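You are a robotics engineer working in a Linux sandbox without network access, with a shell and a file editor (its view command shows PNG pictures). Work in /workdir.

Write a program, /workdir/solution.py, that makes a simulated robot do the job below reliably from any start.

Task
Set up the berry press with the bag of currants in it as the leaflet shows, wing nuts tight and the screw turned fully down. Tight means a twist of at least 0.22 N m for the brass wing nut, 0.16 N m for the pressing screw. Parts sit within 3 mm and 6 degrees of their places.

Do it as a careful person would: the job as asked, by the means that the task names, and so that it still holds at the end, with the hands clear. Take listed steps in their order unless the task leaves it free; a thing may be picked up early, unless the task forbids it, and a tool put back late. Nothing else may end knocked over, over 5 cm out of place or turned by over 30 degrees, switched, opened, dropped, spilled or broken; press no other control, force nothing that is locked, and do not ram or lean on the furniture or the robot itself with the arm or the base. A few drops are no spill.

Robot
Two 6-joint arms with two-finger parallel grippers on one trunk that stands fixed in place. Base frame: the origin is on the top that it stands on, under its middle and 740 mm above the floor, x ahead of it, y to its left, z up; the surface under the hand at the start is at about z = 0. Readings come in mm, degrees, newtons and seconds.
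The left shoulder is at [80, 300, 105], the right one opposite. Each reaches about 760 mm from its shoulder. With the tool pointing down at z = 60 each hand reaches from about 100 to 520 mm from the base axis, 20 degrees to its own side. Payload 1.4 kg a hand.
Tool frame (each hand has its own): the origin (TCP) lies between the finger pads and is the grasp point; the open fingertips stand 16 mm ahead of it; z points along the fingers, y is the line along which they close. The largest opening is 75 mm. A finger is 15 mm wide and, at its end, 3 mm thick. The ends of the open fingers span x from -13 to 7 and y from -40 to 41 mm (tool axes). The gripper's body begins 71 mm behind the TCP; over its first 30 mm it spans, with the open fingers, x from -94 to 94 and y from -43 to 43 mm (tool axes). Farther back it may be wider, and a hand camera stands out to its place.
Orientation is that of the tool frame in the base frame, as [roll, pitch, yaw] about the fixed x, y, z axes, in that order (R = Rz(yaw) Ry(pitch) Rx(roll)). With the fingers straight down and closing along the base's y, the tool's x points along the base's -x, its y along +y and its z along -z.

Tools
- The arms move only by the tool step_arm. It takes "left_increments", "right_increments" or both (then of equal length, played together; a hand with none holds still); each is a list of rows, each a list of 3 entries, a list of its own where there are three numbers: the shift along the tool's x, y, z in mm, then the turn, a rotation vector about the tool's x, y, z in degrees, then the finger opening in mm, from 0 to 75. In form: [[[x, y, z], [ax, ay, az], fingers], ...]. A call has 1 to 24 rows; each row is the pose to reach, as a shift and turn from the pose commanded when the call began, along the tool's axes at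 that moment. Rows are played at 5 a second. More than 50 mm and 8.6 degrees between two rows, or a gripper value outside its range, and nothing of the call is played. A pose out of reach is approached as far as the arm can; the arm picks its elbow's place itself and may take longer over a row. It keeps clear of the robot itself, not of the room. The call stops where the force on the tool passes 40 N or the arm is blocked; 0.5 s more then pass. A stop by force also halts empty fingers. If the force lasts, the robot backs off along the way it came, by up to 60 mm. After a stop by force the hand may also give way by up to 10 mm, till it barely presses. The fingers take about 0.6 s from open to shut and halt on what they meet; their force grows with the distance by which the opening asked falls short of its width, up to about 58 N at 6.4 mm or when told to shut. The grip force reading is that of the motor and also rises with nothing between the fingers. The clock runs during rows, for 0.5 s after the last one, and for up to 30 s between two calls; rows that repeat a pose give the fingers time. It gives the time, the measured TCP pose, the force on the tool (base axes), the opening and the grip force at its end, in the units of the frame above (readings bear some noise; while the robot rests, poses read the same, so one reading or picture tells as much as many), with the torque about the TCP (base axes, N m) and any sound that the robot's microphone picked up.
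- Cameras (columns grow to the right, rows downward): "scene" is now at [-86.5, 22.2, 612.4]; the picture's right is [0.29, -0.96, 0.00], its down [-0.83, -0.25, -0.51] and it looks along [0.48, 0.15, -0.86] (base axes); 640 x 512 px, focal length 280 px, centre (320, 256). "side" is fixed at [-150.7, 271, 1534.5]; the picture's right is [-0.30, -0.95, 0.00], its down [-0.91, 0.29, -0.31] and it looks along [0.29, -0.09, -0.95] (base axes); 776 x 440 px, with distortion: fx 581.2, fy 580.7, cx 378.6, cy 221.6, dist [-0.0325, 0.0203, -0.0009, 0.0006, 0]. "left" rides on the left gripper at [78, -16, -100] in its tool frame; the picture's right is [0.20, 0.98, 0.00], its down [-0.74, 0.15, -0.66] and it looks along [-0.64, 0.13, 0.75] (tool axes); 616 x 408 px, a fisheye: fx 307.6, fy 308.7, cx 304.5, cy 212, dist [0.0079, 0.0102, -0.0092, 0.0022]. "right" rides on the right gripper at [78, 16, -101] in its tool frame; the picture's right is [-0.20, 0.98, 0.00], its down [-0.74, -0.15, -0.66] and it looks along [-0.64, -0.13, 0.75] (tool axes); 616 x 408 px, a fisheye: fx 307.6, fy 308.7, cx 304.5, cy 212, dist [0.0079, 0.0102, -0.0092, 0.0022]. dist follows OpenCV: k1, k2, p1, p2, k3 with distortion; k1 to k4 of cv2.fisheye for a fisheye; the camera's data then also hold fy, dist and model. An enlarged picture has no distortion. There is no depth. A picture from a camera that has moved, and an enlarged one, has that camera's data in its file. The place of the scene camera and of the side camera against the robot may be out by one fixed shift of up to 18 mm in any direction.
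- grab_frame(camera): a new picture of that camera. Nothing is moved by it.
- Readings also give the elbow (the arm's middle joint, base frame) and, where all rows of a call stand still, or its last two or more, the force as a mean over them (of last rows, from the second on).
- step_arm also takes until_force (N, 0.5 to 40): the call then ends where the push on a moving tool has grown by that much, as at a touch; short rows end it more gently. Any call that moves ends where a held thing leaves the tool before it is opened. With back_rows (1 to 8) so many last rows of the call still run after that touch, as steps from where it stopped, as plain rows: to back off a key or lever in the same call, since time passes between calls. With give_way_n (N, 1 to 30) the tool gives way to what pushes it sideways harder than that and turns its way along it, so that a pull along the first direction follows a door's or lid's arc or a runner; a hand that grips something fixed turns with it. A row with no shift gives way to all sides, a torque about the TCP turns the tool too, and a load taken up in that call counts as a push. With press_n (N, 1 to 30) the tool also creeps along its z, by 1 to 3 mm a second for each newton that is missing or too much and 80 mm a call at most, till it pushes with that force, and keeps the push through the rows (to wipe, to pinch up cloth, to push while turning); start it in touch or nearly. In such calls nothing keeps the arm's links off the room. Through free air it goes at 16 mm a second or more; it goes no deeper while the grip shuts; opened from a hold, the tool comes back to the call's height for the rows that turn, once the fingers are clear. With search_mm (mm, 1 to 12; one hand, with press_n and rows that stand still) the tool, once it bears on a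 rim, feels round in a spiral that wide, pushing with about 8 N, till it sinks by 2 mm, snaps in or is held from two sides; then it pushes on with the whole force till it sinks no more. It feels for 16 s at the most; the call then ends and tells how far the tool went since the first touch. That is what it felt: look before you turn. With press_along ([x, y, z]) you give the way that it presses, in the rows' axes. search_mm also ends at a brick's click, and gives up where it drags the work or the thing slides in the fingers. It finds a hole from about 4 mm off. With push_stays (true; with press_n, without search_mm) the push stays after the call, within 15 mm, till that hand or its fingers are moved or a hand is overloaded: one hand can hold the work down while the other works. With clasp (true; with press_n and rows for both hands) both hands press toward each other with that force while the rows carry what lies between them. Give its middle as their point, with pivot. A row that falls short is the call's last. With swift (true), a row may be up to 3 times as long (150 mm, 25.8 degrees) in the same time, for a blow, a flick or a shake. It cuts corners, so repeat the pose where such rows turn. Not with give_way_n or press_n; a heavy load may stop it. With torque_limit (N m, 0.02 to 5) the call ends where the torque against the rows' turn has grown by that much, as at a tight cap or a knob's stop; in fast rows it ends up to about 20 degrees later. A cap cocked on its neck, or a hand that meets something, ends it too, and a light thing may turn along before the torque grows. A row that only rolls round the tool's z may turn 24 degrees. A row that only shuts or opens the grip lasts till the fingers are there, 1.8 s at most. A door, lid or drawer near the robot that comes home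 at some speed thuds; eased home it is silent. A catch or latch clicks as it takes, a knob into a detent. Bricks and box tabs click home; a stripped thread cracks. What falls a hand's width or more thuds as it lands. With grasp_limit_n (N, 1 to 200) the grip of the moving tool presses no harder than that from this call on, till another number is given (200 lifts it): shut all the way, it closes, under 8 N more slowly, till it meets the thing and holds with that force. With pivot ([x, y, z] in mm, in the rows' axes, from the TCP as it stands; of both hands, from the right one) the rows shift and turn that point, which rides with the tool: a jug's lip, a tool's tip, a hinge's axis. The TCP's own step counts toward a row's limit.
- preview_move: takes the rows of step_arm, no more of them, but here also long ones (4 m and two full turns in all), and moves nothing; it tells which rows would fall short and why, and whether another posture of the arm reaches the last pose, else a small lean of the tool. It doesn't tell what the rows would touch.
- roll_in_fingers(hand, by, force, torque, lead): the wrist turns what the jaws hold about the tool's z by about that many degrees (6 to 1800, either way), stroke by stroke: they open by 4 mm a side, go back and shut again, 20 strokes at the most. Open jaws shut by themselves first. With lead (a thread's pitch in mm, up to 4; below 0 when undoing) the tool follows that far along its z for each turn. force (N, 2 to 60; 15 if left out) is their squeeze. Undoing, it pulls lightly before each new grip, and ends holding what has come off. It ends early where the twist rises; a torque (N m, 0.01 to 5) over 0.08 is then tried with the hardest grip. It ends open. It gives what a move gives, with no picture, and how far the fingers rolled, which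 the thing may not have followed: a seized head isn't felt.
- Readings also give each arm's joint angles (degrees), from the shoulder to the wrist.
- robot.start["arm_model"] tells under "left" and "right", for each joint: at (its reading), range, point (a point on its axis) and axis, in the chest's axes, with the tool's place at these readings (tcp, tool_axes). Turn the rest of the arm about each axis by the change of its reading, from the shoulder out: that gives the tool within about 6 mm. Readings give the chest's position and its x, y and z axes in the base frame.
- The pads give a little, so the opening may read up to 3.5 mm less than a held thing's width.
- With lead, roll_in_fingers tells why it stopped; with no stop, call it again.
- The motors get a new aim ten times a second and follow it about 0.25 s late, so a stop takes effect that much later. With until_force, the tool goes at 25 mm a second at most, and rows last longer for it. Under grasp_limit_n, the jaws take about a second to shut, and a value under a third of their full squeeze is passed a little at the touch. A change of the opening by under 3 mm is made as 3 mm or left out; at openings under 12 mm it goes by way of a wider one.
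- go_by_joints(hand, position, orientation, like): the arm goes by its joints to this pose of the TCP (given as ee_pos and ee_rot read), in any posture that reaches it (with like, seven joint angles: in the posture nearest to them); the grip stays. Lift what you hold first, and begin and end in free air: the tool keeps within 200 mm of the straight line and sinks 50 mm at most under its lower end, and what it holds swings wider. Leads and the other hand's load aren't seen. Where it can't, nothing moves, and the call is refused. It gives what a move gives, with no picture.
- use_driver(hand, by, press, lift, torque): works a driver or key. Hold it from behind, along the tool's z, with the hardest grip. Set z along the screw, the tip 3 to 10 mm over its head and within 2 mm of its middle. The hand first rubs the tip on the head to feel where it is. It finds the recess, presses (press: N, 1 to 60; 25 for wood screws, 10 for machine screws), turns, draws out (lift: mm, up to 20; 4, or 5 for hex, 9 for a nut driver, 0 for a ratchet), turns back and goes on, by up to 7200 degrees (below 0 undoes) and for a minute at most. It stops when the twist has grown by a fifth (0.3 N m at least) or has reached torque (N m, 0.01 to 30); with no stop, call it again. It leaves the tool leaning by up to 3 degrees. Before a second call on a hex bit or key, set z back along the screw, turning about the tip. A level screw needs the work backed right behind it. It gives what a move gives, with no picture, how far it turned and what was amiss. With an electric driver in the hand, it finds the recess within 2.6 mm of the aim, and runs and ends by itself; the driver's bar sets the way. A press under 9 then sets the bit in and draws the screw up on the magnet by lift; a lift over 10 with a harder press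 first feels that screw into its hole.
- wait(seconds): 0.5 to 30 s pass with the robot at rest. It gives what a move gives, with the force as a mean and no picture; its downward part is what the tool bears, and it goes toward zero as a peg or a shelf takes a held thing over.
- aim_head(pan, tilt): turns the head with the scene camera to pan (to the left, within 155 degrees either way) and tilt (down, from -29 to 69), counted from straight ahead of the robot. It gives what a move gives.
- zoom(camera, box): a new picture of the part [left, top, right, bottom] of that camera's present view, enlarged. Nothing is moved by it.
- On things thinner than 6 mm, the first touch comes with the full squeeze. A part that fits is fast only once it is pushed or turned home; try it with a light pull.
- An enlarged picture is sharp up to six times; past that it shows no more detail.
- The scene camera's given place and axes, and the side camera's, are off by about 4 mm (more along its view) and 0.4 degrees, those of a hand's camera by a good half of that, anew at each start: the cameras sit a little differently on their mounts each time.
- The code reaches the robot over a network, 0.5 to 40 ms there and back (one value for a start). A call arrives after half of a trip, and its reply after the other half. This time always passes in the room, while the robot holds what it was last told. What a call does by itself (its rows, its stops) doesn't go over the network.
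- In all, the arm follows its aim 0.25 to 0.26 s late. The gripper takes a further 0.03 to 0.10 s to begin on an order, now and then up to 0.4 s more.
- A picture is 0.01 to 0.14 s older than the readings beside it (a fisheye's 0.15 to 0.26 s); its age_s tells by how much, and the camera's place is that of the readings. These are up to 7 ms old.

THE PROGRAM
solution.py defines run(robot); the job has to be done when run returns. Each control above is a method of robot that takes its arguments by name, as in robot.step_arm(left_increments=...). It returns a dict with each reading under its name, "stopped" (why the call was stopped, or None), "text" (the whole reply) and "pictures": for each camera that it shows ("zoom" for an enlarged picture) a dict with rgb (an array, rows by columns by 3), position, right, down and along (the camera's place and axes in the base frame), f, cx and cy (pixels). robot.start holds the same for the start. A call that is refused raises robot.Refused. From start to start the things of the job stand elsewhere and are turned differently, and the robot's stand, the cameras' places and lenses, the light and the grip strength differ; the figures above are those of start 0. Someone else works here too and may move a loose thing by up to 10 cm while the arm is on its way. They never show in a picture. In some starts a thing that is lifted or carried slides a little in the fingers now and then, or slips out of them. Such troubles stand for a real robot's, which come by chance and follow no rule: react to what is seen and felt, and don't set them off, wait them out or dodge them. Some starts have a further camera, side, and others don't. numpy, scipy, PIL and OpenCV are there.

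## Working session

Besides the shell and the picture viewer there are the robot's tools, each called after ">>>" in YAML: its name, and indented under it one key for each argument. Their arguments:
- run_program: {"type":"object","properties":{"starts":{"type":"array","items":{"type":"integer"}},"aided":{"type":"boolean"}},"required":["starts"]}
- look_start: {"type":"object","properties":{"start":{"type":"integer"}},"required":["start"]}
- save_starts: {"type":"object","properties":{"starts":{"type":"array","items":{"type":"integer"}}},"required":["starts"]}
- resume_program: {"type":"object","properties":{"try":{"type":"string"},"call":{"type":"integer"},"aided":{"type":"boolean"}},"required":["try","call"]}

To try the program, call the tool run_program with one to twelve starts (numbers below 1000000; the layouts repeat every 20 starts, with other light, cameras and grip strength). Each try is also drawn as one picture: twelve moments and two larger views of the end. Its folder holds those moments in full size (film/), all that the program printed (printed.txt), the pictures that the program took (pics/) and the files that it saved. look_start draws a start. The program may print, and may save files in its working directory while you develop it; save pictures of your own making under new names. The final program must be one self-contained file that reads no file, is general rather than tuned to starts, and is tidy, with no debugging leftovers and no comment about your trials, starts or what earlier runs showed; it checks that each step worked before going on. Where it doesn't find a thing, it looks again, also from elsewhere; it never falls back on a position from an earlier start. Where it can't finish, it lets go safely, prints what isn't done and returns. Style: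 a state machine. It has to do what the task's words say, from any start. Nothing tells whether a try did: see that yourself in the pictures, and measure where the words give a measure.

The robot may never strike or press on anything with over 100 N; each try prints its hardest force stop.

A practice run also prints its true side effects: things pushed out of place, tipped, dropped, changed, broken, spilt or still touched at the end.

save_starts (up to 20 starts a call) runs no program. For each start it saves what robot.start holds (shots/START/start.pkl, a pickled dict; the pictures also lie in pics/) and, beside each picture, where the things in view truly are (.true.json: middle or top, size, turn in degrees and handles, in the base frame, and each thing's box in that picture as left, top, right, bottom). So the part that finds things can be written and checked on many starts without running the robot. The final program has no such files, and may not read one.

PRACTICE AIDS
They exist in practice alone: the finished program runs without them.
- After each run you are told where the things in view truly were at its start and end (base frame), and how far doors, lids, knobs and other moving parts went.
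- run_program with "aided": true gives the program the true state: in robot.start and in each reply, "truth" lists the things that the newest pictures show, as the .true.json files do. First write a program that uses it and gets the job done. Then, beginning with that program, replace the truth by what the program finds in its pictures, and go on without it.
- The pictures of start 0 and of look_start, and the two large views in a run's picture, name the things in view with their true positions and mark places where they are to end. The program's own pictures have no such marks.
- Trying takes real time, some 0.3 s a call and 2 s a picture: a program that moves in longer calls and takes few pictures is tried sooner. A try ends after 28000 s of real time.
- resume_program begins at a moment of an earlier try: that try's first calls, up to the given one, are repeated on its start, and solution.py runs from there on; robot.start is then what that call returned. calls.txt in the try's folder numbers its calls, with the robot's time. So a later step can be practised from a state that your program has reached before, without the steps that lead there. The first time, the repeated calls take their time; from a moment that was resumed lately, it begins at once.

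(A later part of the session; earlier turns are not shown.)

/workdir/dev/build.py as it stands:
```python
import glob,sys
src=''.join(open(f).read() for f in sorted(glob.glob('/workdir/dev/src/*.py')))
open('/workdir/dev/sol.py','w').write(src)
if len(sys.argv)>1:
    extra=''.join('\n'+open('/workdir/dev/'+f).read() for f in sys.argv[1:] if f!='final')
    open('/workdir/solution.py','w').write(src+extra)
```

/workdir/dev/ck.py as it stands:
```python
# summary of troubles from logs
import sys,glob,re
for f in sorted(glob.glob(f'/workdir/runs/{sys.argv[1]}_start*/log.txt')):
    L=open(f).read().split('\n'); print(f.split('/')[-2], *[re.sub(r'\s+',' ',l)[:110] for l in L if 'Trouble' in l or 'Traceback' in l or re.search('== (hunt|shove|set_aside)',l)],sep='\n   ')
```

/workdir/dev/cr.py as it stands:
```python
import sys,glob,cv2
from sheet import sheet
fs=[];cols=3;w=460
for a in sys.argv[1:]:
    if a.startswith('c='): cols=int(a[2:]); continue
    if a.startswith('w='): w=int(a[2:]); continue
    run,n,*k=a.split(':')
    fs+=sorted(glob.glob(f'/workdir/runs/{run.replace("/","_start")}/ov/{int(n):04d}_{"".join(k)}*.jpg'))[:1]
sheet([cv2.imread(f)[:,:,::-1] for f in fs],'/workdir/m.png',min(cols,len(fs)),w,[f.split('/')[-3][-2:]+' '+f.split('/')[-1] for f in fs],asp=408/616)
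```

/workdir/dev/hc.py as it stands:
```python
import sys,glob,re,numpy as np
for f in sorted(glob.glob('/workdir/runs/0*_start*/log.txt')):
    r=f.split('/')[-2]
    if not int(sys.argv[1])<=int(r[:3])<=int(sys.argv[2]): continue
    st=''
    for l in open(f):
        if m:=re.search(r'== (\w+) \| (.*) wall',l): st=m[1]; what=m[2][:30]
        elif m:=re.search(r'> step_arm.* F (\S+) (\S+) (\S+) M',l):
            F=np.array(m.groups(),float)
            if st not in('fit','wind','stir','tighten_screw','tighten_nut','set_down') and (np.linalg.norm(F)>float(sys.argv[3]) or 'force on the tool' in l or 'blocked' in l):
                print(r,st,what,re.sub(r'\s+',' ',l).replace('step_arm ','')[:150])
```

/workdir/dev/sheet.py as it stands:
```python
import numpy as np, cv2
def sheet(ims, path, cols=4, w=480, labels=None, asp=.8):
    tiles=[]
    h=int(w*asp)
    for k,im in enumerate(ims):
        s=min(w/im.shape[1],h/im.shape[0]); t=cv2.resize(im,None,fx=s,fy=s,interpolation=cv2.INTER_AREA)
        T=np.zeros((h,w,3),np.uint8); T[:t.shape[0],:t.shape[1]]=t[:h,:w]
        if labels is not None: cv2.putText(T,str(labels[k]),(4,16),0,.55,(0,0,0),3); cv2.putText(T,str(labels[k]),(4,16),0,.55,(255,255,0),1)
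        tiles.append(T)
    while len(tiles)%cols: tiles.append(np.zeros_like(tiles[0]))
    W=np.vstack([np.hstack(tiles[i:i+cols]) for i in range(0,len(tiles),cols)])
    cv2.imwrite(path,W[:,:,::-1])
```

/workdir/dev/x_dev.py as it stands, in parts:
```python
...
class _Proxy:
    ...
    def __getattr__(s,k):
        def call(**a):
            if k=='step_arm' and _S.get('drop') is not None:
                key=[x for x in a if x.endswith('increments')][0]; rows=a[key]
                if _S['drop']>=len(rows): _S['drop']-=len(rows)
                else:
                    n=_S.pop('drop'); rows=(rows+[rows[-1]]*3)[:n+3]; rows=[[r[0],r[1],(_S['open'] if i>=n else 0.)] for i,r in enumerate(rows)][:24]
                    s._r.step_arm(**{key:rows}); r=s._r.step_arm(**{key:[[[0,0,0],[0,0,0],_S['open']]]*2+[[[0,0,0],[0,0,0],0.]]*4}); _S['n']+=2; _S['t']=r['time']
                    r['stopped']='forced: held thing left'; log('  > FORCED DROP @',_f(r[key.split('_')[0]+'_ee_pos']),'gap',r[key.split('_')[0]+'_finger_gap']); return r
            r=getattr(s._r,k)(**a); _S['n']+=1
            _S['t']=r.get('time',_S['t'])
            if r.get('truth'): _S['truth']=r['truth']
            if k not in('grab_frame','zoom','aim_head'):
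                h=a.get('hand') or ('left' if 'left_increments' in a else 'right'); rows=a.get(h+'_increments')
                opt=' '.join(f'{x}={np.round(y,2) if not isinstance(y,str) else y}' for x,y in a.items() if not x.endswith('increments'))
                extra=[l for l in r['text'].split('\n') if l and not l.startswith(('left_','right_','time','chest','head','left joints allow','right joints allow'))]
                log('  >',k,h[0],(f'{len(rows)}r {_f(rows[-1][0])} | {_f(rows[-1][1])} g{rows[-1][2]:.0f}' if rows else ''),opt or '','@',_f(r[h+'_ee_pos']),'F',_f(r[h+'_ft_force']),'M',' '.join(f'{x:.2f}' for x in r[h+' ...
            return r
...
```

```bash
cd /workdir/dev; export OMP_NUM_THREADS=1; grep -h "out of reach" /workdir/runs/050_start102/log.txt /workdir/runs/050_start104/log.txt /workdir/runs/043_start84/log.txt | sed 's/step_arm//; s/F .*arm can//' | cut -c1-200; ./cf; python3 build.py x_dev.py
```

```text
[718 1090]   >  l 5r -9.4 -3.5 1.5 | -1.6 5.2 1.7 g0  @ 335.9 238.4 226.6 : row 2 (row 2: joint 6 at its end (1 is at the shoulder); short by 2.0 mm and 3.0 degrees)
[720 1091]   >  l 4r -3.6 -2.6 1.9 | -0.8 3.8 1.0 g0  @ 334.6 238.3 225.9 : row 1 (row 1: joint 6 at its end (1 is at the shoulder); short by 3.0 mm and 3.0 degrees)
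[722 1092]   >  l 4r -2.6 -2.3 3.0 | -0.8 3.1 0.8 g0  @ 333.4 237.1 227.3 : row 1 (row 1: joint 6 at its end (1 is at the shoulder); short by 3.0 mm and 3.0 degrees)
[724 1094]   >  l 4r -3.1 -2.9 5.4 | -0.7 1.9 0.7 g0  @ 332.9 236.7 227.5 : row 1 (row 1: joint 6 at its end (1 is at the shoulder); short by 5.0 mm and 2.0 degrees)
[726 1095]   >  l 4r -3.2 -3.1 5.6 | -0.6 1.8 0.8 g0  @ 333.0 237.3 227.6 : row 1 (row 1: joint 6 at its end (1 is at the shoulder); short by 5.0 mm and 2.0 degrees)
[728 1096]   >  l 4r -3.2 -2.4 5.4 | -1.0 1.2 0.7 g0  @ 331.7 237.2 227.5 : row 1 (row 1: joint 6 at its end (1 is at the shoulder); short by 4.0 mm and 2.0 degrees)
[730 1096]   >  l 4r -2.7 -1.9 6.3 | -0.8 0.9 0.4 g0  @ 332.0 237.3 228.5 : row 1 (row 1: joint 6 at its end (1 is at the shoulder); short by 5.0 mm and 1.0 degrees)
[732 1098]   >  l 4r -3.3 -2.0 6.6 | -0.8 0.6 0.6 g0  @ 332.0 237.3 228.4 : row 1 (row 1: joint 6 at its end (1 is at the shoulder); short by 5.0 mm and 1.0 degrees)
[734 1099]   >  l 4r -3.2 -2.0 6.5 | -0.9 0.5 0.5 g0  @ 331.5 237.0 228.5 : row 1 (row 1: joint 6 at its end (1 is at the shoulder); short by 5.0 mm and 1.0 degrees)
[736 1100]   >  l 4r -3.0 -2.0 7.0 | -0.8 0.4 0.5 g0  @ 331.5 237.0 228.4 : row 1 (row 1: joint 6 at its end (1 is at the shoulder); short by 5.0 mm and 1.0 degrees)
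[706 1035]   >  l 5r 1.7 3.2 -40.5 | -1.5 0.5 0.3 g29  @ 313.1 150.2 231.6 : row 4 (row 4: joint 4 at its end (1 is at the shoulder); short by 10.0 mm and 0.0 degrees)
[720 1014]   >  l 5r 2.3 3.4 -40.9 | -1.0 0.9 0.4 g29  @ 308.8 151.7 235.7 : row 4 (row 4: joint 4 at its end (1 is at the shoulder); short by 6.0 mm and 0.0 degrees)
```

>>> run_program:
  starts: [112,113,114,115,116,117]

```text
start 112: the program ran to its end; ended at 1284 s after 852 calls; force stops 0; side effects: none; picture: runs/054_start112/film.png
truly, at the start (base frame, mm): wooden drain grid middle [452.0, 409.0, 8.0], turned 139.0 degrees; stave basket half middle [118.0, 131.0, 45.0], turned 147.0 degrees; stave basket half middle [226.0, 373.0, 45.0], turned -108.0 degrees; brass-headed pin middle [220.0, -332.0, 47.0], turned -89.0 degrees; brass-headed pin middle [221.0, -388.0, 47.0], turned -89.0 degrees; tied bag of currants middle [510.0, 253.0, 37.0], turned -54.0 degrees; green pressing disc middle [158.0, -132.0, 14.0], turned 51.0 degrees; green yoke middle [464.0, -265.0, 9.0], turned -77.0 degrees; brass wing nut middle [498.0, 128.0, 11.0], turned -34.0 degrees; brass wing nut middle [470.0, -82.0, 11.0], turned -47.0 degrees; pressing screw middle [446.0, -389.0, 10.0], turned -34.0 degrees; pin holder middle [259.0, -359.0, 20.0], turned -89.0 degrees; berry press leaflet middle [717.0, 83.0, 133.0], turned -90.0 degrees; must basin middle [690.0, 530.0, 43.0], turned -90.0 degrees
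truly, at the end (base frame, mm): wooden drain grid middle [350.0, 50.0, 38.0], turned 90.0 degrees; stave basket half middle [350.0, 25.0, 81.0], turned 89.0 degrees; stave basket half middle [350.0, 77.0, 81.0], turned -90.0 degrees; brass-headed pin middle [422.0, 50.0, 94.0], turned 107.0 degrees; brass-headed pin middle [278.0, 51.0, 94.0], turned 3.0 degrees; tied bag of currants middle [350.0, 51.0, 83.0], turned -101.0 degrees; green pressing disc middle [350.0, 50.0, 112.0], turned 82.0 degrees; green yoke middle [350.0, 50.0, 153.0], turned -90.0 degrees; brass wing nut middle [350.0, 150.0, 169.0], turned -35.0 degrees; brass wing nut middle [350.0, -50.0, 169.0], turned -53.0 degrees; pressing screw middle [350.0, 50.0, 170.0], turned 113.0 degrees
back pin: the right arm was stopped: stopped in row 15 (right hand): the held thing left the tool; the commanded pose is now the measured one
screw: there is no clear way for the right arm
screw: the right arm was stopped: stopped in row 8 (right hand): the held thing left the tool; the commanded pose is now the measured one
screw: the left arm was stopped: stopped in row 5 (left hand): the held thing left the tool; the commanded pose is now the measured one
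The press is set up.
done 11 {'back pin': 1, 'screw': 3} {'yoke': 1} sim 1284 wall 1585 calls 852 rss 469

start 113: the program ran to its end; ended at 1377 s after 913 calls; force stops 0; side effects: none; picture: runs/054_start113/film.png
truly, at the start (base frame, mm): wooden drain grid middle [295.0, 347.0, 8.0], turned 167.0 degrees; stave basket half middle [314.0, 146.0, 45.0], turned -1.0 degrees; stave basket half middle [153.0, 85.0, 45.0], turned -5.0 degrees; brass-headed pin middle [158.0, -398.0, 47.0], turned -56.0 degrees; brass-headed pin middle [190.0, -445.0, 47.0], turned -56.0 degrees; tied bag of currants middle [439.0, 149.0, 37.0], turned -64.0 degrees; green pressing disc middle [485.0, -26.0, 14.0], turned -152.0 degrees; green yoke middle [534.0, -357.0, 9.0], turned -76.0 degrees; brass wing nut middle [253.0, -187.0, 11.0], turned -157.0 degrees; brass wing nut middle [448.0, -268.0, 11.0], turned 117.0 degrees; pressing screw middle [401.0, -528.0, 10.0], turned -158.0 degrees; pin holder middle [205.0, -400.0, 20.0], turned -56.0 degrees; must basin middle [690.0, 430.0, 43.0], turned -90.0 degrees; berry press leaflet middle [701.0, -14.0, 133.0], turned -93.0 degrees
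truly, at the end (base frame, mm): wooden drain grid middle [350.0, -49.0, 38.0], turned 90.0 degrees; stave basket half middle [351.0, -75.0, 81.0], turned 90.0 degrees; stave basket half middle [350.0, -23.0, 81.0], turned -89.0 degrees; brass-headed pin middle [423.0, -49.0, 94.0], turned 63.0 degrees; brass-headed pin middle [279.0, -50.0, 94.0], turned 57.0 degrees; tied bag of currants middle [349.0, -49.0, 83.0], turned -94.0 degrees; green pressing disc middle [351.0, -48.0, 112.0], turned -165.0 degrees; green yoke middle [350.0, -49.0, 153.0], turned 90.0 degrees; brass wing nut middle [350.0, -150.0, 169.0], turned -128.0 degrees; brass wing nut middle [350.0, 50.0, 169.0], turned -142.0 degrees; pressing screw middle [350.0, -49.0, 170.0], turned -105.0 degrees
back pin: the pin does not go into its place
back pin: the pin does not go into its place
The press is set up.
done 11 {'back pin': 2} {'back pin': 2} sim 1377 wall 1741 calls 913 rss 511

start 114: the program ran to its end; ended at 1232 s after 879 calls; force stops 0; side effects: none; picture: runs/054_start114/film.png
truly, at the start (base frame, mm): wooden drain grid middle [481.0, 469.0, 8.0], turned -56.0 degrees; stave basket half middle [235.0, 239.0, 45.0], turned 117.0 degrees; stave basket half middle [238.0, 413.0, 45.0], turned -130.0 degrees; brass-headed pin middle [274.0, -309.0, 47.0], turned -89.0 degrees; brass-headed pin middle [274.0, -365.0, 47.0], turned -89.0 degrees; tied bag of currants middle [480.0, 263.0, 37.0], turned 31.0 degrees; green pressing disc middle [184.0, 77.0, 14.0], turned -171.0 degrees; green yoke middle [453.0, -334.0, 9.0], turned -108.0 degrees; brass wing nut middle [141.0, -144.0, 11.0], turned -168.0 degrees; brass wing nut middle [523.0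, -53.0, 11.0], turned -64.0 degrees; pressing screw middle [150.0, -70.0, 10.0], turned 176.0 degrees; pin holder middle [312.0, -336.0, 20.0], turned -89.0 degrees; must basin middle [690.0, 530.0, 43.0], turned -90.0 degrees; berry press leaflet middle [692.0, -16.0, 133.0], turned -90.0 degrees
truly, at the end (base frame, mm): wooden drain grid middle [350.0, 49.0, 38.0], turned -89.0 degrees; stave basket half middle [351.0, 24.0, 81.0], turned 91.0 degrees; stave basket half middle [350.0, 76.0, 81.0], turned -89.0 degrees; brass-headed pin middle [422.0, 52.0, 94.0], turned -39.0 degrees; brass-headed pin middle [278.0, 49.0, 94.0], turned -29.0 degrees; tied bag of currants middle [350.0, 49.0, 83.0], turned -16.0 degrees; green pressing disc middle [350.0, 50.0, 112.0], turned -154.0 degrees; green yoke middle [350.0, 51.0, 153.0], turned -90.0 degrees; brass wing nut middle [350.0, 150.0, 169.0], turned -126.0 degrees; brass wing nut middle [350.0, -50.0, 169.0], turned -56.0 degrees; pressing screw middle [350.0, 51.0, 170.0], turned 116.0 degrees
back pin: the pin does not go into its place
The press is set up.
done 11 {'back pin': 1} {'left half': 2, 'right half': 2, 'front pin': 1} sim 1232 wall 1728 calls 879 rss 484

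start 115: the program ran to its end; ended at 1568 s after 983 calls; force stops 0; side effects: none; picture: runs/054_start115/film.png
truly, at the start (base frame, mm): wooden drain grid middle [453.0, 297.0, 8.0], turned -113.0 degrees; stave basket half middle [134.0, -136.0, 45.0], turned 101.0 degrees; stave basket half middle [262.0, 251.0, 45.0], turned -27.0 degrees; brass-headed pin middle [153.0, -523.0, 47.0], turned -63.0 degrees; brass-headed pin middle [179.0, -573.0, 47.0], turned -63.0 degrees; tied bag of currants middle [448.0, 89.0, 37.0], turned -101.0 degrees; green pressing disc middle [276.0, -376.0, 14.0], turned 101.0 degrees; green yoke middle [460.0, -286.0, 9.0], turned 81.0 degrees; brass wing nut middle [545.0, -388.0, 11.0], turned -114.0 degrees; brass wing nut middle [502.0, -68.0, 11.0], turned 50.0 degrees; pressing screw middle [490.0, -479.0, 10.0], turned 9.0 degrees; must basin middle [690.0, 330.0, 43.0], turned -90.0 degrees; berry press leaflet middle [699.0, -176.0, 133.0], turned -88.0 degrees; pin holder middle [200.0, -531.0, 20.0], turned -63.0 degrees
truly, at the end (base frame, mm): wooden drain grid middle [350.0, -149.0, 38.0], turned 91.0 degrees; stave basket half middle [349.0, -176.0, 81.0], turned 89.0 degrees; stave basket half middle [350.0, -124.0, 81.0], turned -91.0 degrees; brass-headed pin middle [422.0, -151.0, 94.0], turned 16.0 degrees; brass-headed pin middle [277.0, -149.0, 94.0], turned 26.0 degrees; tied bag of currants middle [350.0, -149.0, 83.0], turned -107.0 degrees; green pressing disc middle [349.0, -151.0, 112.0], turned 176.0 degrees; green yoke middle [350.0, -150.0, 153.0], turned 90.0 degrees; brass wing nut middle [350.0, -50.0, 169.0], turned -153.0 degrees; brass wing nut middle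 [350.0, -250.0, 169.0], turned 94.0 degrees; pressing screw middle [350.0, -150.0, 170.0], turned 74.0 degrees; pin holder middle [200.0, -531.0, 20.0], turned -63.0 degrees
right nut: the nut is not to be seen
right nut: the nut is not to be seen
right nut: the nut is not to be seen
The press is set up.
done 11 {'right nut': 3} {} sim 1568 wall 1865 calls 983 rss 513

start 116: the program ran to its end; ended at 1213 s after 856 calls; force stops 0; side effects: none; picture: runs/054_start116/film.png
truly, at the start (base frame, mm): wooden drain grid middle [496.0, 114.0, 8.0], turned -16.0 degrees; stave basket half middle [170.0, 106.0, 45.0], turned -127.0 degrees; stave basket half middle [319.0, 269.0, 45.0], turned -61.0 degrees; brass-headed pin middle [270.0, -369.0, 47.0], turned -108.0 degrees; brass-headed pin middle [252.0, -422.0, 47.0], turned -108.0 degrees; tied bag of currants middle [514.0, -37.0, 37.0], turned 104.0 degrees; green pressing disc middle [185.0, -113.0, 14.0], turned 16.0 degrees; green yoke middle [495.0, -471.0, 9.0], turned -24.0 degrees; brass wing nut middle [520.0, -267.0, 11.0], turned 73.0 degrees; brass wing nut middle [165.0, -361.0, 11.0], turned -90.0 degrees; pressing screw middle [270.0, -255.0, 10.0], turned 174.0 degrees; pin holder middle [297.0, -408.0, 20.0], turned -108.0 degrees; must basin middle [690.0, 430.0, 43.0], turned -90.0 degrees; berry press leaflet middle [704.0, -39.0, 133.0], turned -92.0 degrees
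truly, at the end (base frame, mm): wooden drain grid middle [350.0, -50.0, 38.0], turned -88.0 degrees; stave basket half middle [350.0, -24.0, 81.0], turned -90.0 degrees; stave basket half middle [350.0, -76.0, 81.0], turned 90.0 degrees; brass-headed pin middle [423.0, -50.0, 94.0], turned -60.0 degrees; brass-headed pin middle [279.0, -50.0, 94.0], turned -47.0 degrees; tied bag of currants middle [351.0, -50.0, 83.0], turned 101.0 degrees; green pressing disc middle [352.0, -50.0, 112.0], turned 49.0 degrees; green yoke middle [350.0, -49.0, 153.0], turned 90.0 degrees; brass wing nut middle [350.0, 50.0, 169.0], turned 38.0 degrees; brass wing nut middle [350.0, -150.0, 169.0], turned -71.0 degrees; pressing screw middle [350.0, -49.0, 170.0], turned 75.0 degrees
The press is set up.
done 11 {} {'left half': 2, 'right half': 1} sim 1213 wall 1620 calls 856 rss 512

start 117: the program ran to its end; ended at 1187 s after 865 calls; force stops 1, the hardest at 40 N; side effects: none; picture: runs/054_start117/film.png
truly, at the start (base frame, mm): wooden drain grid middle [453.0, 608.0, 8.0], turned -165.0 degrees; stave basket half middle [257.0, 413.0, 45.0], turned -101.0 degrees; stave basket half middle [177.0, 573.0, 45.0], turned 31.0 degrees; brass-headed pin middle [281.0, -122.0, 47.0], turned -88.0 degrees; brass-headed pin middle [283.0, -178.0, 47.0], turned -88.0 degrees; tied bag of currants middle [513.0, 381.0, 37.0], turned -86.0 degrees; green pressing disc middle [144.0, 83.0, 14.0], turned 2.0 degrees; green yoke middle [478.0, 45.0, 9.0], turned -121.0 degrees; brass wing nut middle [324.0, -18.0, 11.0], turned 102.0 degrees; brass wing nut middle [335.0, -314.0, 11.0], turned -104.0 degrees; pressing screw middle [418.0, -190.0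, 10.0], turned 106.0 degrees; pin holder middle [320.0, -149.0, 20.0], turned -88.0 degrees
truly, at the end (base frame, mm): wooden drain grid middle [349.0, 201.0, 38.0], turned 90.0 degrees; stave basket half middle [350.0, 175.0, 81.0], turned 89.0 degrees; stave basket half middle [350.0, 227.0, 81.0], turned -90.0 degrees; brass-headed pin middle [278.0, 201.0, 94.0], turned -43.0 degrees; brass-headed pin middle [423.0, 200.0, 94.0], turned -30.0 degrees; tied bag of currants middle [348.0, 200.0, 83.0], turned -117.0 degrees; green pressing disc middle [351.0, 200.0, 112.0], turned 46.0 degrees; green yoke middle [350.0, 200.0, 153.0], turned -90.0 degrees; brass wing nut middle [350.0, 300.0, 169.0], turned 176.0 degrees; brass wing nut middle [350.0, 100.0, 169.0], turned -160.0 degrees; pressing screw middle [350.0, 200.0, 170.0], turned 121.0 degrees
The press is set up.
done 11 {} {'left half': 2, 'right half': 2} sim 1187 wall 1602 calls 865 rss 479
```

```bash
cd /workdir/dev; export OMP_NUM_THREADS=1; cat cfg.json | cut -c1-60; echo; python3 ck.py 054; python3 hc.py 54 54 12.5 | cut -c1-200; grep -n "force on the tool" /workdir/runs/054_start117/log.txt | cut -c1-260
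```

```text
{"draw": 1, "stop": 99, "states": ["survey", "calibrate", "s

054_start112
   [185 274] !! Trouble the right arm was stopped: stopped in row 15 (right hand): the held thing left the tool; 
   [186 275] == hunt | back pin pin 2 wall 352
   [699 1068] !! Trouble there is no clear way for the right arm
   [701 1070] == set_aside | screw screw wall 1344
   [702 1072] !! Trouble the right arm was stopped: stopped in row 8 (right hand): the held thing left the tool; 
   [703 1073] == hunt | screw screw wall 1347
   [743 1135] !! Trouble the left arm was stopped: stopped in row 5 (left hand): the held thing left the tool; th
   [744 1136] == hunt | screw screw wall 1413
054_start113
   [717 1083] == hunt | screw screw wall 1393
   [792 1248] !! Trouble the pin does not go into its place
   [817 1269] !! Trouble the pin does not go into its place
054_start114
   [246 303] !! Trouble the pin does not go into its place
054_start115
   [73 117] == hunt | grid grid wall 140
   [549 835] !! Trouble the nut is not to be seen
   [611 958] !! Trouble the nut is not to be seen
   [675 1085] !! Trouble the nut is not to be seen
054_start116
   [89 126] == hunt | left half half 2 wall 160
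054_start117
1311:[794 1109]   > step_arm l 4r -10.5 0.4 4.5 | 0.2 0.4 -0.2 g0 until_force=14 @ 345.4 198.3 203.0 F -0.2 -2.4 1.0 M 0.08 0.00 0.03 gap 13.7 59.9 stopped in row 4 (left hand): the force on the tool passed its limit at 40 N (the readings are from after the st
```

```bash
cd /workdir/dev; export OMP_NUM_THREADS=1; W=160 ./lg 054_start112 690 703 'tint|sift'; W=150 ./lg 054_start115 484 550 'tint|>|see ' ; W=150 ./lg 054_start115 672 700 'tint|>'; W=160 ./lg 054_start117 788 799 'see . (press|yoke)'
```

```text
[690 1062] see r screw OK q0.63 v0.99 inn 0.4 0.6 -0.2 -0.1 -0.3 -0.3 | at 468.9 -352.0 6.7
[691 1063] >r 2r 2.7 1.5 2.4 | -0.2 -0.1 0.1 g29 @ 444.4 -391.2 24.3 F 0.9 -0.3 1.9 M 0.01 0.05 0.00 gap 29.2 0.1 
[692 1063] see r screw OK q0.64 v1.00 inn -1.0 0.0 1.7 -0.1 0.1 -0.1 | at 468.8 -352.7 6.7
[693 1064] >r 2r 1.3 -1.1 -0.1 | 0.1 0.0 -0.0 g29 @ 444.2 -392.0 23.6 F 0.7 0.3 1.6 M 0.02 0.05 -0.02 gap 29.2 0.1 
[694 1064] see r screw OK q0.64 v1.00 inn -0.2 -0.2 0.6 -0.1 0.1 -0.0 | at 468.8 -352.9 6.7
[695 1065] >r 2r 0.5 -0.7 -0.5 | 0.1 0.0 -0.1 g29 @ 444.2 -393.1 23.0 F -2.7 1.4 0.7 M 0.01 0.01 -0.02 gap 29.2 0.2 
[696 1065] see r screw OK q0.63 v1.02 inn -0.1 -0.2 0.4 -0.1 0.1 0.0 | at 468.8 -353.0 6.7
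[697 1067] >r 3r -0.0 -0.0 -0.0 g0 grasp_limit_n=60 @ 444.3 -393.3 23.1 F 4.2 -0.6 1.8 M 0.08 0.12 0.03 gap 13.8 56.4 
[698 1068] >r 4r -7.4 -1.0 -23.9 g0 @ 443.9 -393.4 44.4 F 1.0 0.7 -5.0 M 0.01 -0.01 -0.04 gap 13.8 56.2 
[699 1068] see r screw OK q0.70 v0.87 inn -0.4 -0.4 -0.3 -0.2 0.5 6.0 | at 468.4 -352.9 28.5
[699 1068] == carry | screw screw wall 1342
[699 1068] !! Trouble there is no clear way for the right arm
[699 1068] == recover | screw screw wall 1342
[700 1068] see r screw OK q0.70 v0.87 inn -0.3 0.1 -0.1 0.0 0.2 0.3 | at 468.6 -353.0 28.5
[701 1070] >r 4r -4.4 -0.6 -14.3 g0 @ 443.3 -393.3 59.9 F 0.4 1.4 -4.1 M 0.05 -0.03 -0.01 gap 13.8 55.8 
[701 1070] == set_aside | screw screw wall 1344
[701 1070] == carry | screw screw wall 1345
[702 1072] >r 9r -57.9 73.2 27.0 | 14.0 -3.8 55.1 g0 @ 420.6 -311.3 51.2 F 2.0 -0.5 1.0 M 0.00 0.05 0.05 gap 0.0 39.8 STOP 8 (right hand): the held thing left t
[702 1072] !! Trouble the right arm was stopped: STOP 8 (right hand): the held thing left the tool; the commanded pose is now the measured one
[702 1072] == recover | screw screw wall 1346
[703 1073] > wait r seconds=1 @ 420.6 -311.3 51.1 F 0.3 -0.5 0.4 M -0.02 -0.03 0.01 gap 0.0 39.1 
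[703 1073] == hunt | screw screw wall 1347
[703 1073] == search | screw screw wall 1347
[485 716] discover s nut 2 334.2 -150.0 0.0 NO 0s
[488 723] discover r nut 2 334.2 -150.0 0.0 NO 0s
[490 727] discover r nut 2 334.2 -150.0 0.0 NO 1s
[496 743] sift 0.30L q0.60 t90 507 -62 11 | 0.30L q0.50 t0 502 -66 11 | 0.30 q0.43 t0 502 -66 11 | 0.30 q0.38 t90 507 -62 11
[496 743] sift 0.33L q0.66 t68 488 -63 25 | 0.31L q0.60 t68 493 -63 24 | 0.31L q0.52 t68 493 -63 24 | 0.32L q0.38 t90 498 -60 21
[496 743] discover l nut 2 334.2 -150.0 0.0 FOUND 486.0 -58.9 26.2 tilt 74 1s
[508 773] discover r nut 2 450.0 -180.0 0.0 NO 0s
[512 780] discover s nut 2 190.0 0.0 0.0 NO 0s
[513 780] discover s nut 2 190.0 -300.0 0.0 NO 0s
[514 780] discover s nut 2 490.0 0.0 0.0 NO 0s
[515 780] discover s nut 2 490.0 -300.0 0.0 NO 0s
[517 786] discover r nut 2 480.0 -450.0 0.0 NO 0s
[520 795] discover l nut 2 450.0 180.0 0.0 NO 0s
[522 801] discover s nut 2 190.0 300.0 0.0 NO 0s
[525 803] discover s nut 2 190.0 -600.0 0.0 NO 0s
[528 805] discover s nut 2 490.0 300.0 0.0 NO 0s
[531 807] discover s nut 2 490.0 -600.0 0.0 NO 0s
[533 810] discover r nut 2 100.0 -600.0 0.0 NO 0s
[535 812] discover r nut 2 330.0 -680.0 0.0 NO 0s
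[538 820] discover l nut 2 250.0 420.0 0.0 NO 0s
[540 823] discover l nut 2 480.0 450.0 0.0 NO 0s
[544 829] discover s nut 2 190.0 600.0 0.0 NO 0s
[545 829] discover s nut 2 490.0 600.0 0.0 NO 0s
[547 832] discover l nut 2 100.0 600.0 0.0 NO 1s
[549 835] discover l nut 2 330.0 680.0 0.0 NO 0s
[549 835] !! Trouble the nut is not to be seen
[549 835] == recover | right nut nut 2 wall 1066
[673 1082] discover l nut 2 100.0 600.0 0.0 NO 1s
[675 1085] discover l nut 2 330.0 680.0 0.0 NO 0s
[675 1085] !! Trouble the nut is not to be seen
[675 1085] == recover | right nut nut 2 wall 1303
[677 1087] == plan | right nut nut 2 wall 1304
[677 1087] == search | right nut nut 2 wall 1304
[680 1096] discover r nut 2 334.2 -150.0 0.0 NO 1s
[684 1104] discover s nut 2 334.2 -150.0 0.0 NO 1s
[686 1110] sift 0.32L q-0.04 t135 387 -160 19
[686 1110] discover r nut 2 334.2 -150.0 0.0 NO 1s
[688 1113] discover r nut 2 334.2 -150.0 0.0 NO 1s
[693 1128] sift 0.40L q0.67 t32 497 -61 15 | 0.41L q0.63 t0 502 -66 11 | 0.36L q0.64 t32 481 -60 25 | 0.37L q0.63 t0 490 -64 21
[693 1128] sift 0.38L q0.66 t45 492 -61 15 | 0.37L q0.61 t90 515 -62 11 | 0.37L q0.57 t45 500 -57 15 | 0.37L q0.53 t68 497 -65 15
[693 1128] discover l nut 2 334.2 -150.0 0.0 FOUND 493.6 -63.8 15.0 tilt 38 1s
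[698 1145] see r nut 2 OK q0.67 v0.92 inn 5.7 -11.4 -7.6 -16.8 -7.5 9.6 | at 501.1 -60.7 -3.8
[788 1101] >l 4r -8.0 -0.9 -23.7 g0 @ 176.5 -147.2 48.4 F 0.4 -0.7 -4.5 M -0.07 0.00 0.04 gap 13.9 60.2 
[789 1101] see l screw OK q0.68 v0.86 inn 0.0 -0.3 -0.2 -0.4 -0.4 -0.9 | at 196.9 -190.7 24.9
[789 1101] == carry | screw screw wall 1479
[790 1106] >l 23r 139.6 313.8 -244.1 | -40.5 67.4 87.8 g0 @ 345.0 195.5 219.0 F -1.1 -0.9 -1.5 M -0.01 0.07 0.02 gap 13.9 60.2 
[791 1106] see l screw OK q0.85 v0.86 inn 1.0 1.2 0.1 1.1 0.6 0.3 | press -0.1 -1.8 171.1 -0.7 0.7 -60.1
[791 1106] == fit | screw screw wall 1487
[792 1108] >l 4r -5.1 -1.3 3.1 | 0.0 0.6 -0.4 g0 @ 345.1 197.6 212.0 F 0.4 -2.9 -0.6 M -0.04 0.09 0.02 gap 13.9 60.6 
[793 1108] see l screw OK q0.85 v0.86 inn -0.1 -0.2 -0.1 0.0 -0.1 -0.1 | press 0.0 0.4 164.9 -0.4 0.4 -60.0
[794 1109] >l 4r -10.5 0.4 4.5 | 0.2 0.4 -0.2 g0 until_force=14 @ 345.4 198.3 203.0 F -0.2 -2.4 1.0 M 0.08 0.00 0.03 gap 13.7 59.9 STOP 4 (left hand): the force
[795 1109] see l screw OK q0.78 v0.86 inn 0.1 0.9 -0.4 1.0 0.3 -3.5 | press 1.8 2.2 155.7 0.9 0.4 -61.9
[795 1109] == release | screw screw wall 1493
[796 1111] >l 1r 0.0 -0.0 0.0 g29 @ 345.3 198.1 203.0 F 0.1 -0.5 -0.6 M 0.01 0.03 0.00 gap 29.8 0.1 
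[797 1112] >l 5r 0.9 -0.1 -40.0 | -0.1 0.1 0.1 g29 @ 315.8 179.2 221.8 F 0.0 2.4 -1.3 M 0.01 -0.04 0.00 gap 29.8 0.1 
[797 1112] == check | screw screw wall 1496
[798 1112] see l half 1 OK q0.57 v0.32 inn -0.3 -0.3 0.0 -0.1 0.2 -0.1 | press 0.7 1.1 35.6 0.0 -0.3 -91.0
[798 1112] see l half 2 OK q0.61 v0.16 inn -0.4 -0.0 0.4 -0.3 0.4 -0.1 | press 0.4 0.9 35.7 -0.1 -0.3 89.9
[798 1112] see l pin 1 OK q0.78 v0.67 inn 0.0 -0.4 -0.9 -1.3 1.9 1.6 | press 72.4 0.3 53.5 -0.1 0.1 -0.4
[798 1112] see l pin 1 OK q0.78 v0.67 inn 0.0 -0.4 -0.9 -1.3 1.9 1.6 | press 72.4 0.3 53.5 -0.1 0.1 -0.4
[798 1112] see l pin 2 NO | press -71.3 1.9 52.7 0.2 -0.1 -14.9
[798 1112] see l pin 2 NO | press -71.3 1.9 52.7 0.2 -0.1 -14.9
[798 1112] see l screw OK q0.72 v0.98 inn 1.4 -2.3 -1.7 0.1 -0.6 -2.6 | press 0.7 -0.3 154.6 -0.2 -0.5 -64.3
[798 1112] == plan | screw screw wall 1497
[798 1112] == prepare_screw | screw screw wall 1497
[799 1115] >l 1r 0.0 0.0 0.0 g0 grasp_limit_n=10 @ 315.9 179.3 221.7 F 0.0 0.3 -0.4 M -0.01 -0.02 -0.02 gap 0.0 17.6 
```

```bash
cd /workdir/dev; export OMP_NUM_THREADS=1; W=150 ./lg 054_start115 0 90 'tint|>|see . (press|foot)' | grep -i "nut\|==" | head -30; W=170 ./lg 054_start115 494 508 'see . (press|foot|holder)' ; python3 cr.py 054/115:496 054/115:508 054/115:514 054/115:520 c=2 w=616
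```

```text
[4 12] == survey | grid None wall 9
[25 20] identify nut 1 q0.76 544.9 -387.1 11.0
[25 20] identify nut 2 NO
[26 20] == calibrate | grid None wall 65
[50 81] == sweep | grid None wall 106
[52 84] see r nut 1 OK q0.74 v0.56 inn -3.9 1.9 0.1 1.0 0.2 0.9 | at 542.7 -389.5 0.0
[52 84] identify nut 2 NO
[54 87] see r nut 1 OK q0.56 v0.95 inn -1.1 1.9 0.4 0.1 0.1 3.5 | at 541.3 -389.5 0.0
[54 87] identify nut 2 NO
[56 89] identify nut 2 NO
[58 92] identify nut 2 NO
[61 99] identify nut 2 NO
[63 102] identify nut 2 NO
[65 104] identify nut 2 NO
[67 106] identify nut 2 NO
[69 110] identify nut 2 NO
[69 110] == plan | grid None wall 134
[69 110] == approach | grid grid left lean 24 w56.7 cost 3.0 final True wall 134
[71 115] == grasp | grid grid wall 138
[73 117] == hunt | grid grid wall 140
[73 117] == search | grid grid wall 140
[76 122] identify nut 2 NO
[80 132] == audit | grid grid wall 155
[80 132] == plan | grid grid wall 155
[80 132] == approach | grid grid left lean 40 w27.7 cost 5.0 final True wall 156
[82 138] == grasp | grid grid wall 161
[89 144] == carry | grid grid wall 169
[494 742] >l 10r 208.2 -286.5 -78.6 | 18.8 9.7 43.3 g42 @ 260.0 -51.2 174.4 F -2.0 2.1 -0.9 M -0.03 0.00 -0.07 gap 41.5 0.0 
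[495 743] >l 1r 0.0 0.0 0.0 g75 @ 259.7 -51.2 174.1 F -1.7 3.8 -3.2 M -0.03 0.00 -0.04 gap 74.5 0.1 
[496 743] sift 0.30L q0.60 t90 507 -62 11 | 0.30L q0.50 t0 502 -66 11 | 0.30 q0.43 t0 502 -66 11 | 0.30 q0.38 t90 507 -62 11
[496 743] sift 0.33L q0.66 t68 488 -63 25 | 0.31L q0.60 t68 493 -63 24 | 0.31L q0.52 t68 493 -63 24 | 0.32L q0.38 t90 498 -60 21
[496 743] discover l nut 2 334.2 -150.0 0.0 FOUND 486.0 -58.9 26.2 tilt 74 1s
[497 750] >l 24r 526.4 515.2 -281.8 | -61.6 -20.6 -101.5 g75 @ 249.2 734.5 229.5 F -1.1 -6.6 -4.3 M 0.04 -0.05 0.05 gap 74.5 0.1 
[498 753] >l 12r 163.1 423.4 -114.1 | -38.2 0.6 -39.6 g75 @ -214.1 691.8 179.8 F -2.4 3.5 1.3 M -0.03 -0.01 -0.02 gap 74.5 0.0 
[499 759] >r 24r 544.7 354.5 -485.0 | 60.7 55.9 153.5 g75 @ 494.0 -301.7 202.0 F 2.7 0.2 0.2 M 0.07 0.00 0.02 gap 75.0 0.1 
[500 761] >r 7r -193.6 99.5 -89.3 | 3.9 -13.8 -45.1 g75 @ 421.5 -78.0 214.2 F -1.3 -2.9 -3.3 M 0.05 -0.02 -0.01 gap 75.0 0.1 
[501 761] see r nut 2 NO q0.40 v0.97 inn -34.7 9.7 -0.7 5.6 0.9 -5.1 | at 486.0 -48.4 23.1
[501 761] tint nut 2 0.38
[502 766] >r 24r -21.0 -3.5 61.0 | 28.9 -24.5 -174.4 g75 @ 450.2 -53.9 161.1 F -7.1 -3.0 -2.6 M -0.04 -0.06 0.03 gap 75.0 0.1 
[503 767] >r 1r 0.0 -0.0 0.0 g75 @ 450.4 -53.7 161.2 F -5.3 -2.1 -3.1 M 0.01 -0.04 -0.03 gap 75.0 0.0 
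[504 767] see r nut 2 NO q0.39 v1.04 inn -0.6 -7.7 7.2 -11.7 -9.8 -8.7 | at 486.0 -48.4 23.1
[504 767] tint nut 2 0.47
[505 770] >r 11r -55.3 -30.6 8.8 | -10.4 3.9 -74.0 g75 @ 459.1 -114.6 141.6 F -6.0 -1.4 -3.4 M -0.06 0.02 -0.06 gap 75.0 0.0 
[506 770] see r nut 2 NO q0.33 v1.01 inn -27.7 9.5 1.4 5.8 11.4 -10.3 | at 486.0 -48.4 23.1
[506 770] tint nut 2 0.29
[507 773] >r 9r 169.9 -24.3 -158.6 | 17.4 -8.9 -3.2 g75 @ 285.8 -235.9 237.6 F 2.0 1.6 1.7 M 0.06 -0.01 -0.05 gap 75.0 0.0 
[508 773] discover r nut 2 450.0 -180.0 0.0 NO 0s
```

View /workdir/m.png

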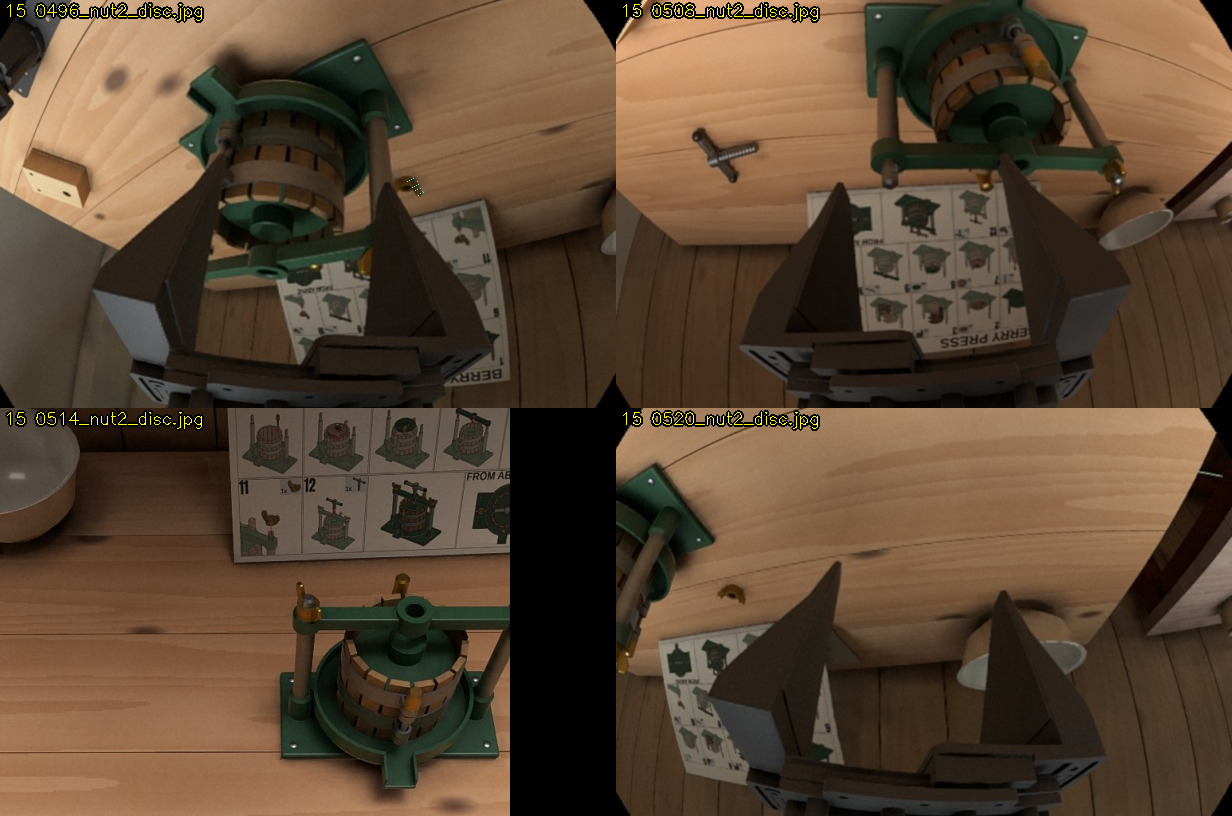

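```bash
cd /workdir/dev; export OMP_NUM_THREADS=1; cp -r src src_bak13; grep -n "class Picture" -A42 src/c_vision.py; grep -n "def eye" -A14 src/d_belief.py; grep -n "def forget" -A12 src/d_belief.py; grep -n "def hands_near" -A4 src/*.py; cat src/h_places.py | sed -n 1,77p
```

```text
25:class Picture:
26-    """A camera's picture. Points and poses given to it are in the camera's axes."""
27-
28-    def __init__(self, camera, data):
29-        self.camera, self.rgb = camera, data["rgb"]
30-        self.size = np.array(self.rgb.shape[1::-1])
31-        self.focal = np.array([data["f"], data.get("fy", data["f"])])
32-        self.centre = np.array([data["cx"], data["cy"]]) - 0.5
33-        self.fisheye = data["dist"] if data.get("model") == "fisheye" else None
34-        u, _, v = np.linalg.svd(np.array([data["right"], data["down"], data["along"]]).T)
35-        self.stated = shift(*data["position"])
36-        self.stated[:3, :3] = u @ v
37-
38-    @cached_property
39-    def image(self):
40-        """The picture on a scale on which equal contrasts are about equally clear."""
41-        return cv2.GaussianBlur(np.sqrt(self.rgb.astype(np.float32) / 255), (0, 0), 0.7)
42-
43-    @cached_property
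44-    def light(self):
45-        """The picture on the scale of light, on which blur leaves edges where they are."""
46-        return cv2.GaussianBlur(np.square(self.rgb.astype(np.float32) / 255), (0, 0), 0.7)
47-
48-    @cached_property
49-    def edges(self):
50-        return edge_maps(self.image, 2)
51-
52-    @cached_property
53-    def colours(self):
54-        return colour_maps(self.rgb)
55-
56-    def project(self, points):
57-        if self.fisheye is None:
58-            return points[..., :2] / np.maximum(points[..., 2:], 1e-3) * self.focal + self.centre
59-        off_axis = norm(points[..., :2]) + 1e-9
60-        angle = np.arctan2(off_axis, points[..., 2])
61-        bent = angle * np.polyval([*self.fisheye[::-1], 1], np.minimum(angle ** 2, 2.5))
62-        return points[..., :2] * (bent / off_axis)[..., None] * self.focal + self.centre
63-
64-    def shows(self, pixels, border=5):
65-        return ((pixels > border) & (pixels < self.size - 1 - border)).all(-1)
66-
67-    def motion(self, pose, points):
111:    def eye(self, picture, state=None):
112-        """The true pose of the camera that has just taken this picture."""
113-        camera = picture.camera
114-        if camera == "scene":
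115-            error = shift(*np.moveaxis(self.value("head shift", state), -1, 0))
116-            return error @ picture.stated @ twist(self.value("head mount", state))
117-        mount = inv(links(shoulder(camera), self.joints[camera])[-1]) @ picture.stated
118-        return self.pose(camera, state) @ mount @ twist(self.value(camera + " mount", state))
119-
120-    def linearise(self, function):
121-        """A pose that depends on the state, and the derivative of its twist."""
122-        pose = function(self.state)
123-        varied = function(self.state + 1e-3 * np.eye(len(self.state)))
124-        return pose, untwist(inv(pose) @ varied).T / 1e-3
125-
101:    def forget(self, name):
102-        """Drop a thing and what stands in it, noting where it was."""
103-        gone = {other: self.middle(other) for other, place in self.places.items() if name in (other, place.parent)}
104-        self.last_seen.update(gone)
105-        for other in gone:
106-            del self.places[other]
107-
108-    def held_by(self, hand):
109-        return next((name for name, place in self.places.items() if place.parent == hand), None)
110-
111-    def eye(self, picture, state=None):
112-        """The true pose of the camera that has just taken this picture."""
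113-        camera = picture.camera
src/a_geometry.py:106:def hands_near(point):
src/a_geometry.py-107-    return ("left", "right") if point[1] > 0 else ("right", "left")
src/a_geometry.py-108-
src/a_geometry.py-109-
src/a_geometry.py-110-def links(base, joints):


# ---------------------------------------------------------------------------------- the leaflet

GRID_SEAT, HALF_SEAT = RECESS_FLOOR + 0.2, TRAY_FLOOR + 1
PIN_SEAT = HALF_SEAT + TOP_LUG - PIN_SHAFT
BAG_SEAT = GRID_SEAT + GRID_HEIGHT
DISC_SEAT = BAG_SEAT + 53
NUT_START, NUT_SEAT, NUT_PITCH = 168.6, POST_SHOULDER + YOKE_EYE, 1.75
SCREW_START, SCREW_SEAT, SCREW_PITCH = 156.3, DISC_SEAT + 27.5, 6


@dataclass(frozen=True)
class Stop:
    """A point on a part's way, given from its seat. It is steered there to a tolerance, or with none, pushed there.

    A push ends at so much force, and aims beyond the stop where the part has to bear firmly on its seat.
    """
    up: float
    tolerance: float = 0
    aside: float = 0
    guided: bool = True
    hop: float = 0
    speed: float = 25
    force: float = 14
    beyond: float = 0

    @property
    def offset(self):
        return shift(0, self.aside, self.up)


@dataclass(frozen=True, eq=False)
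class Step:
    """A step of the leaflet: where a part is put, in the press's axes, and the way by which it comes there.

    At guided stops the part lines up with those of the guiding steps, in the given shares of their twist.
    A threaded part is then turned down by its travel.
    """
    title: str
    seat: np.ndarray
    way: tuple
    guides: tuple = ()
    shares: tuple = (1, 1, 0, 0, 0, 1)
    travel: float = 0

    @property
    def kind(self):
        return self.title.split()[-1]

    @property
    def seats(self):
        """The seat in each of the turns that it allows."""
        return self.seat @ (turn(Z, np.arange(0, 360, 15)) if self.travel else symmetries(KINDS[self.kind]))


BASKET = ("left half", "right half")
PIN_WAY = (Stop(80), Stop(66, 0.8, hop=6), *(Stop(up, speed=10, force=8) for up in (57, 47, 32, 21, 11)),
           Stop(4, 1.2, guided=False))
NUT_WAY = (Stop(23), Stop(11.5, 0.9, hop=6), Stop(1))
STEPS = (
    Step("grid", shift(z=GRID_SEAT), (Stop(36), Stop(9.5, 1, hop=6), Stop(0.5))),
    Step("left half", shift(z=HALF_SEAT) @ turn(Z, 90), (Stop(32, 0, 7), Stop(13, 2.5, 3), Stop(0.8, 1)),
         ("grid",), (0.6, 0, 0, 0, 0, 0)),
    Step("right half", shift(z=HALF_SEAT) @ turn(Z, -90),
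         (Stop(74, 0, -14), Stop(62, 2, -19.5), Stop(30, 2.5, -19.5), Stop(3, 2.5, -19), Stop(0.5, 1.3, -18),
          Stop(0.5, 1.1, -0.3)), ("left half",), (0.8, 0.5, 1, 0, 0, 0.6)),
    Step("front pin", shift(-LUG_SPACING, 0, PIN_SEAT), PIN_WAY, BASKET),
    Step("back pin", shift(LUG_SPACING, 0, PIN_SEAT), PIN_WAY, BASKET),
    Step("bag", shift(z=BAG_SEAT), (Stop(100), Stop(86, 2.5), Stop(40), Stop(8), Stop(2, 0.8))),
    Step("disc", shift(z=DISC_SEAT), (Stop(48), Stop(32, 0.9, hop=6), Stop(22), Stop(1, guided=False)), BASKET),
    Step("yoke", shift(z=POST_SHOULDER), (Stop(48), Stop(36, 0.8, hop=6), Stop(25), Stop(0.5))),
    Step("left nut", shift(0, POST_SPACING, NUT_START), NUT_WAY, travel=NUT_START - NUT_SEAT),
    Step("right nut", shift(0, -POST_SPACING, NUT_START), NUT_WAY, travel=NUT_START - NUT_SEAT),
    Step("screw", shift(z=SCREW_START), (Stop(22), Stop(10, 1.2, hop=6), Stop(0, beyond=2.5)), ("yoke",),
         travel=SCREW_START - SCREW_SEAT),
)
```

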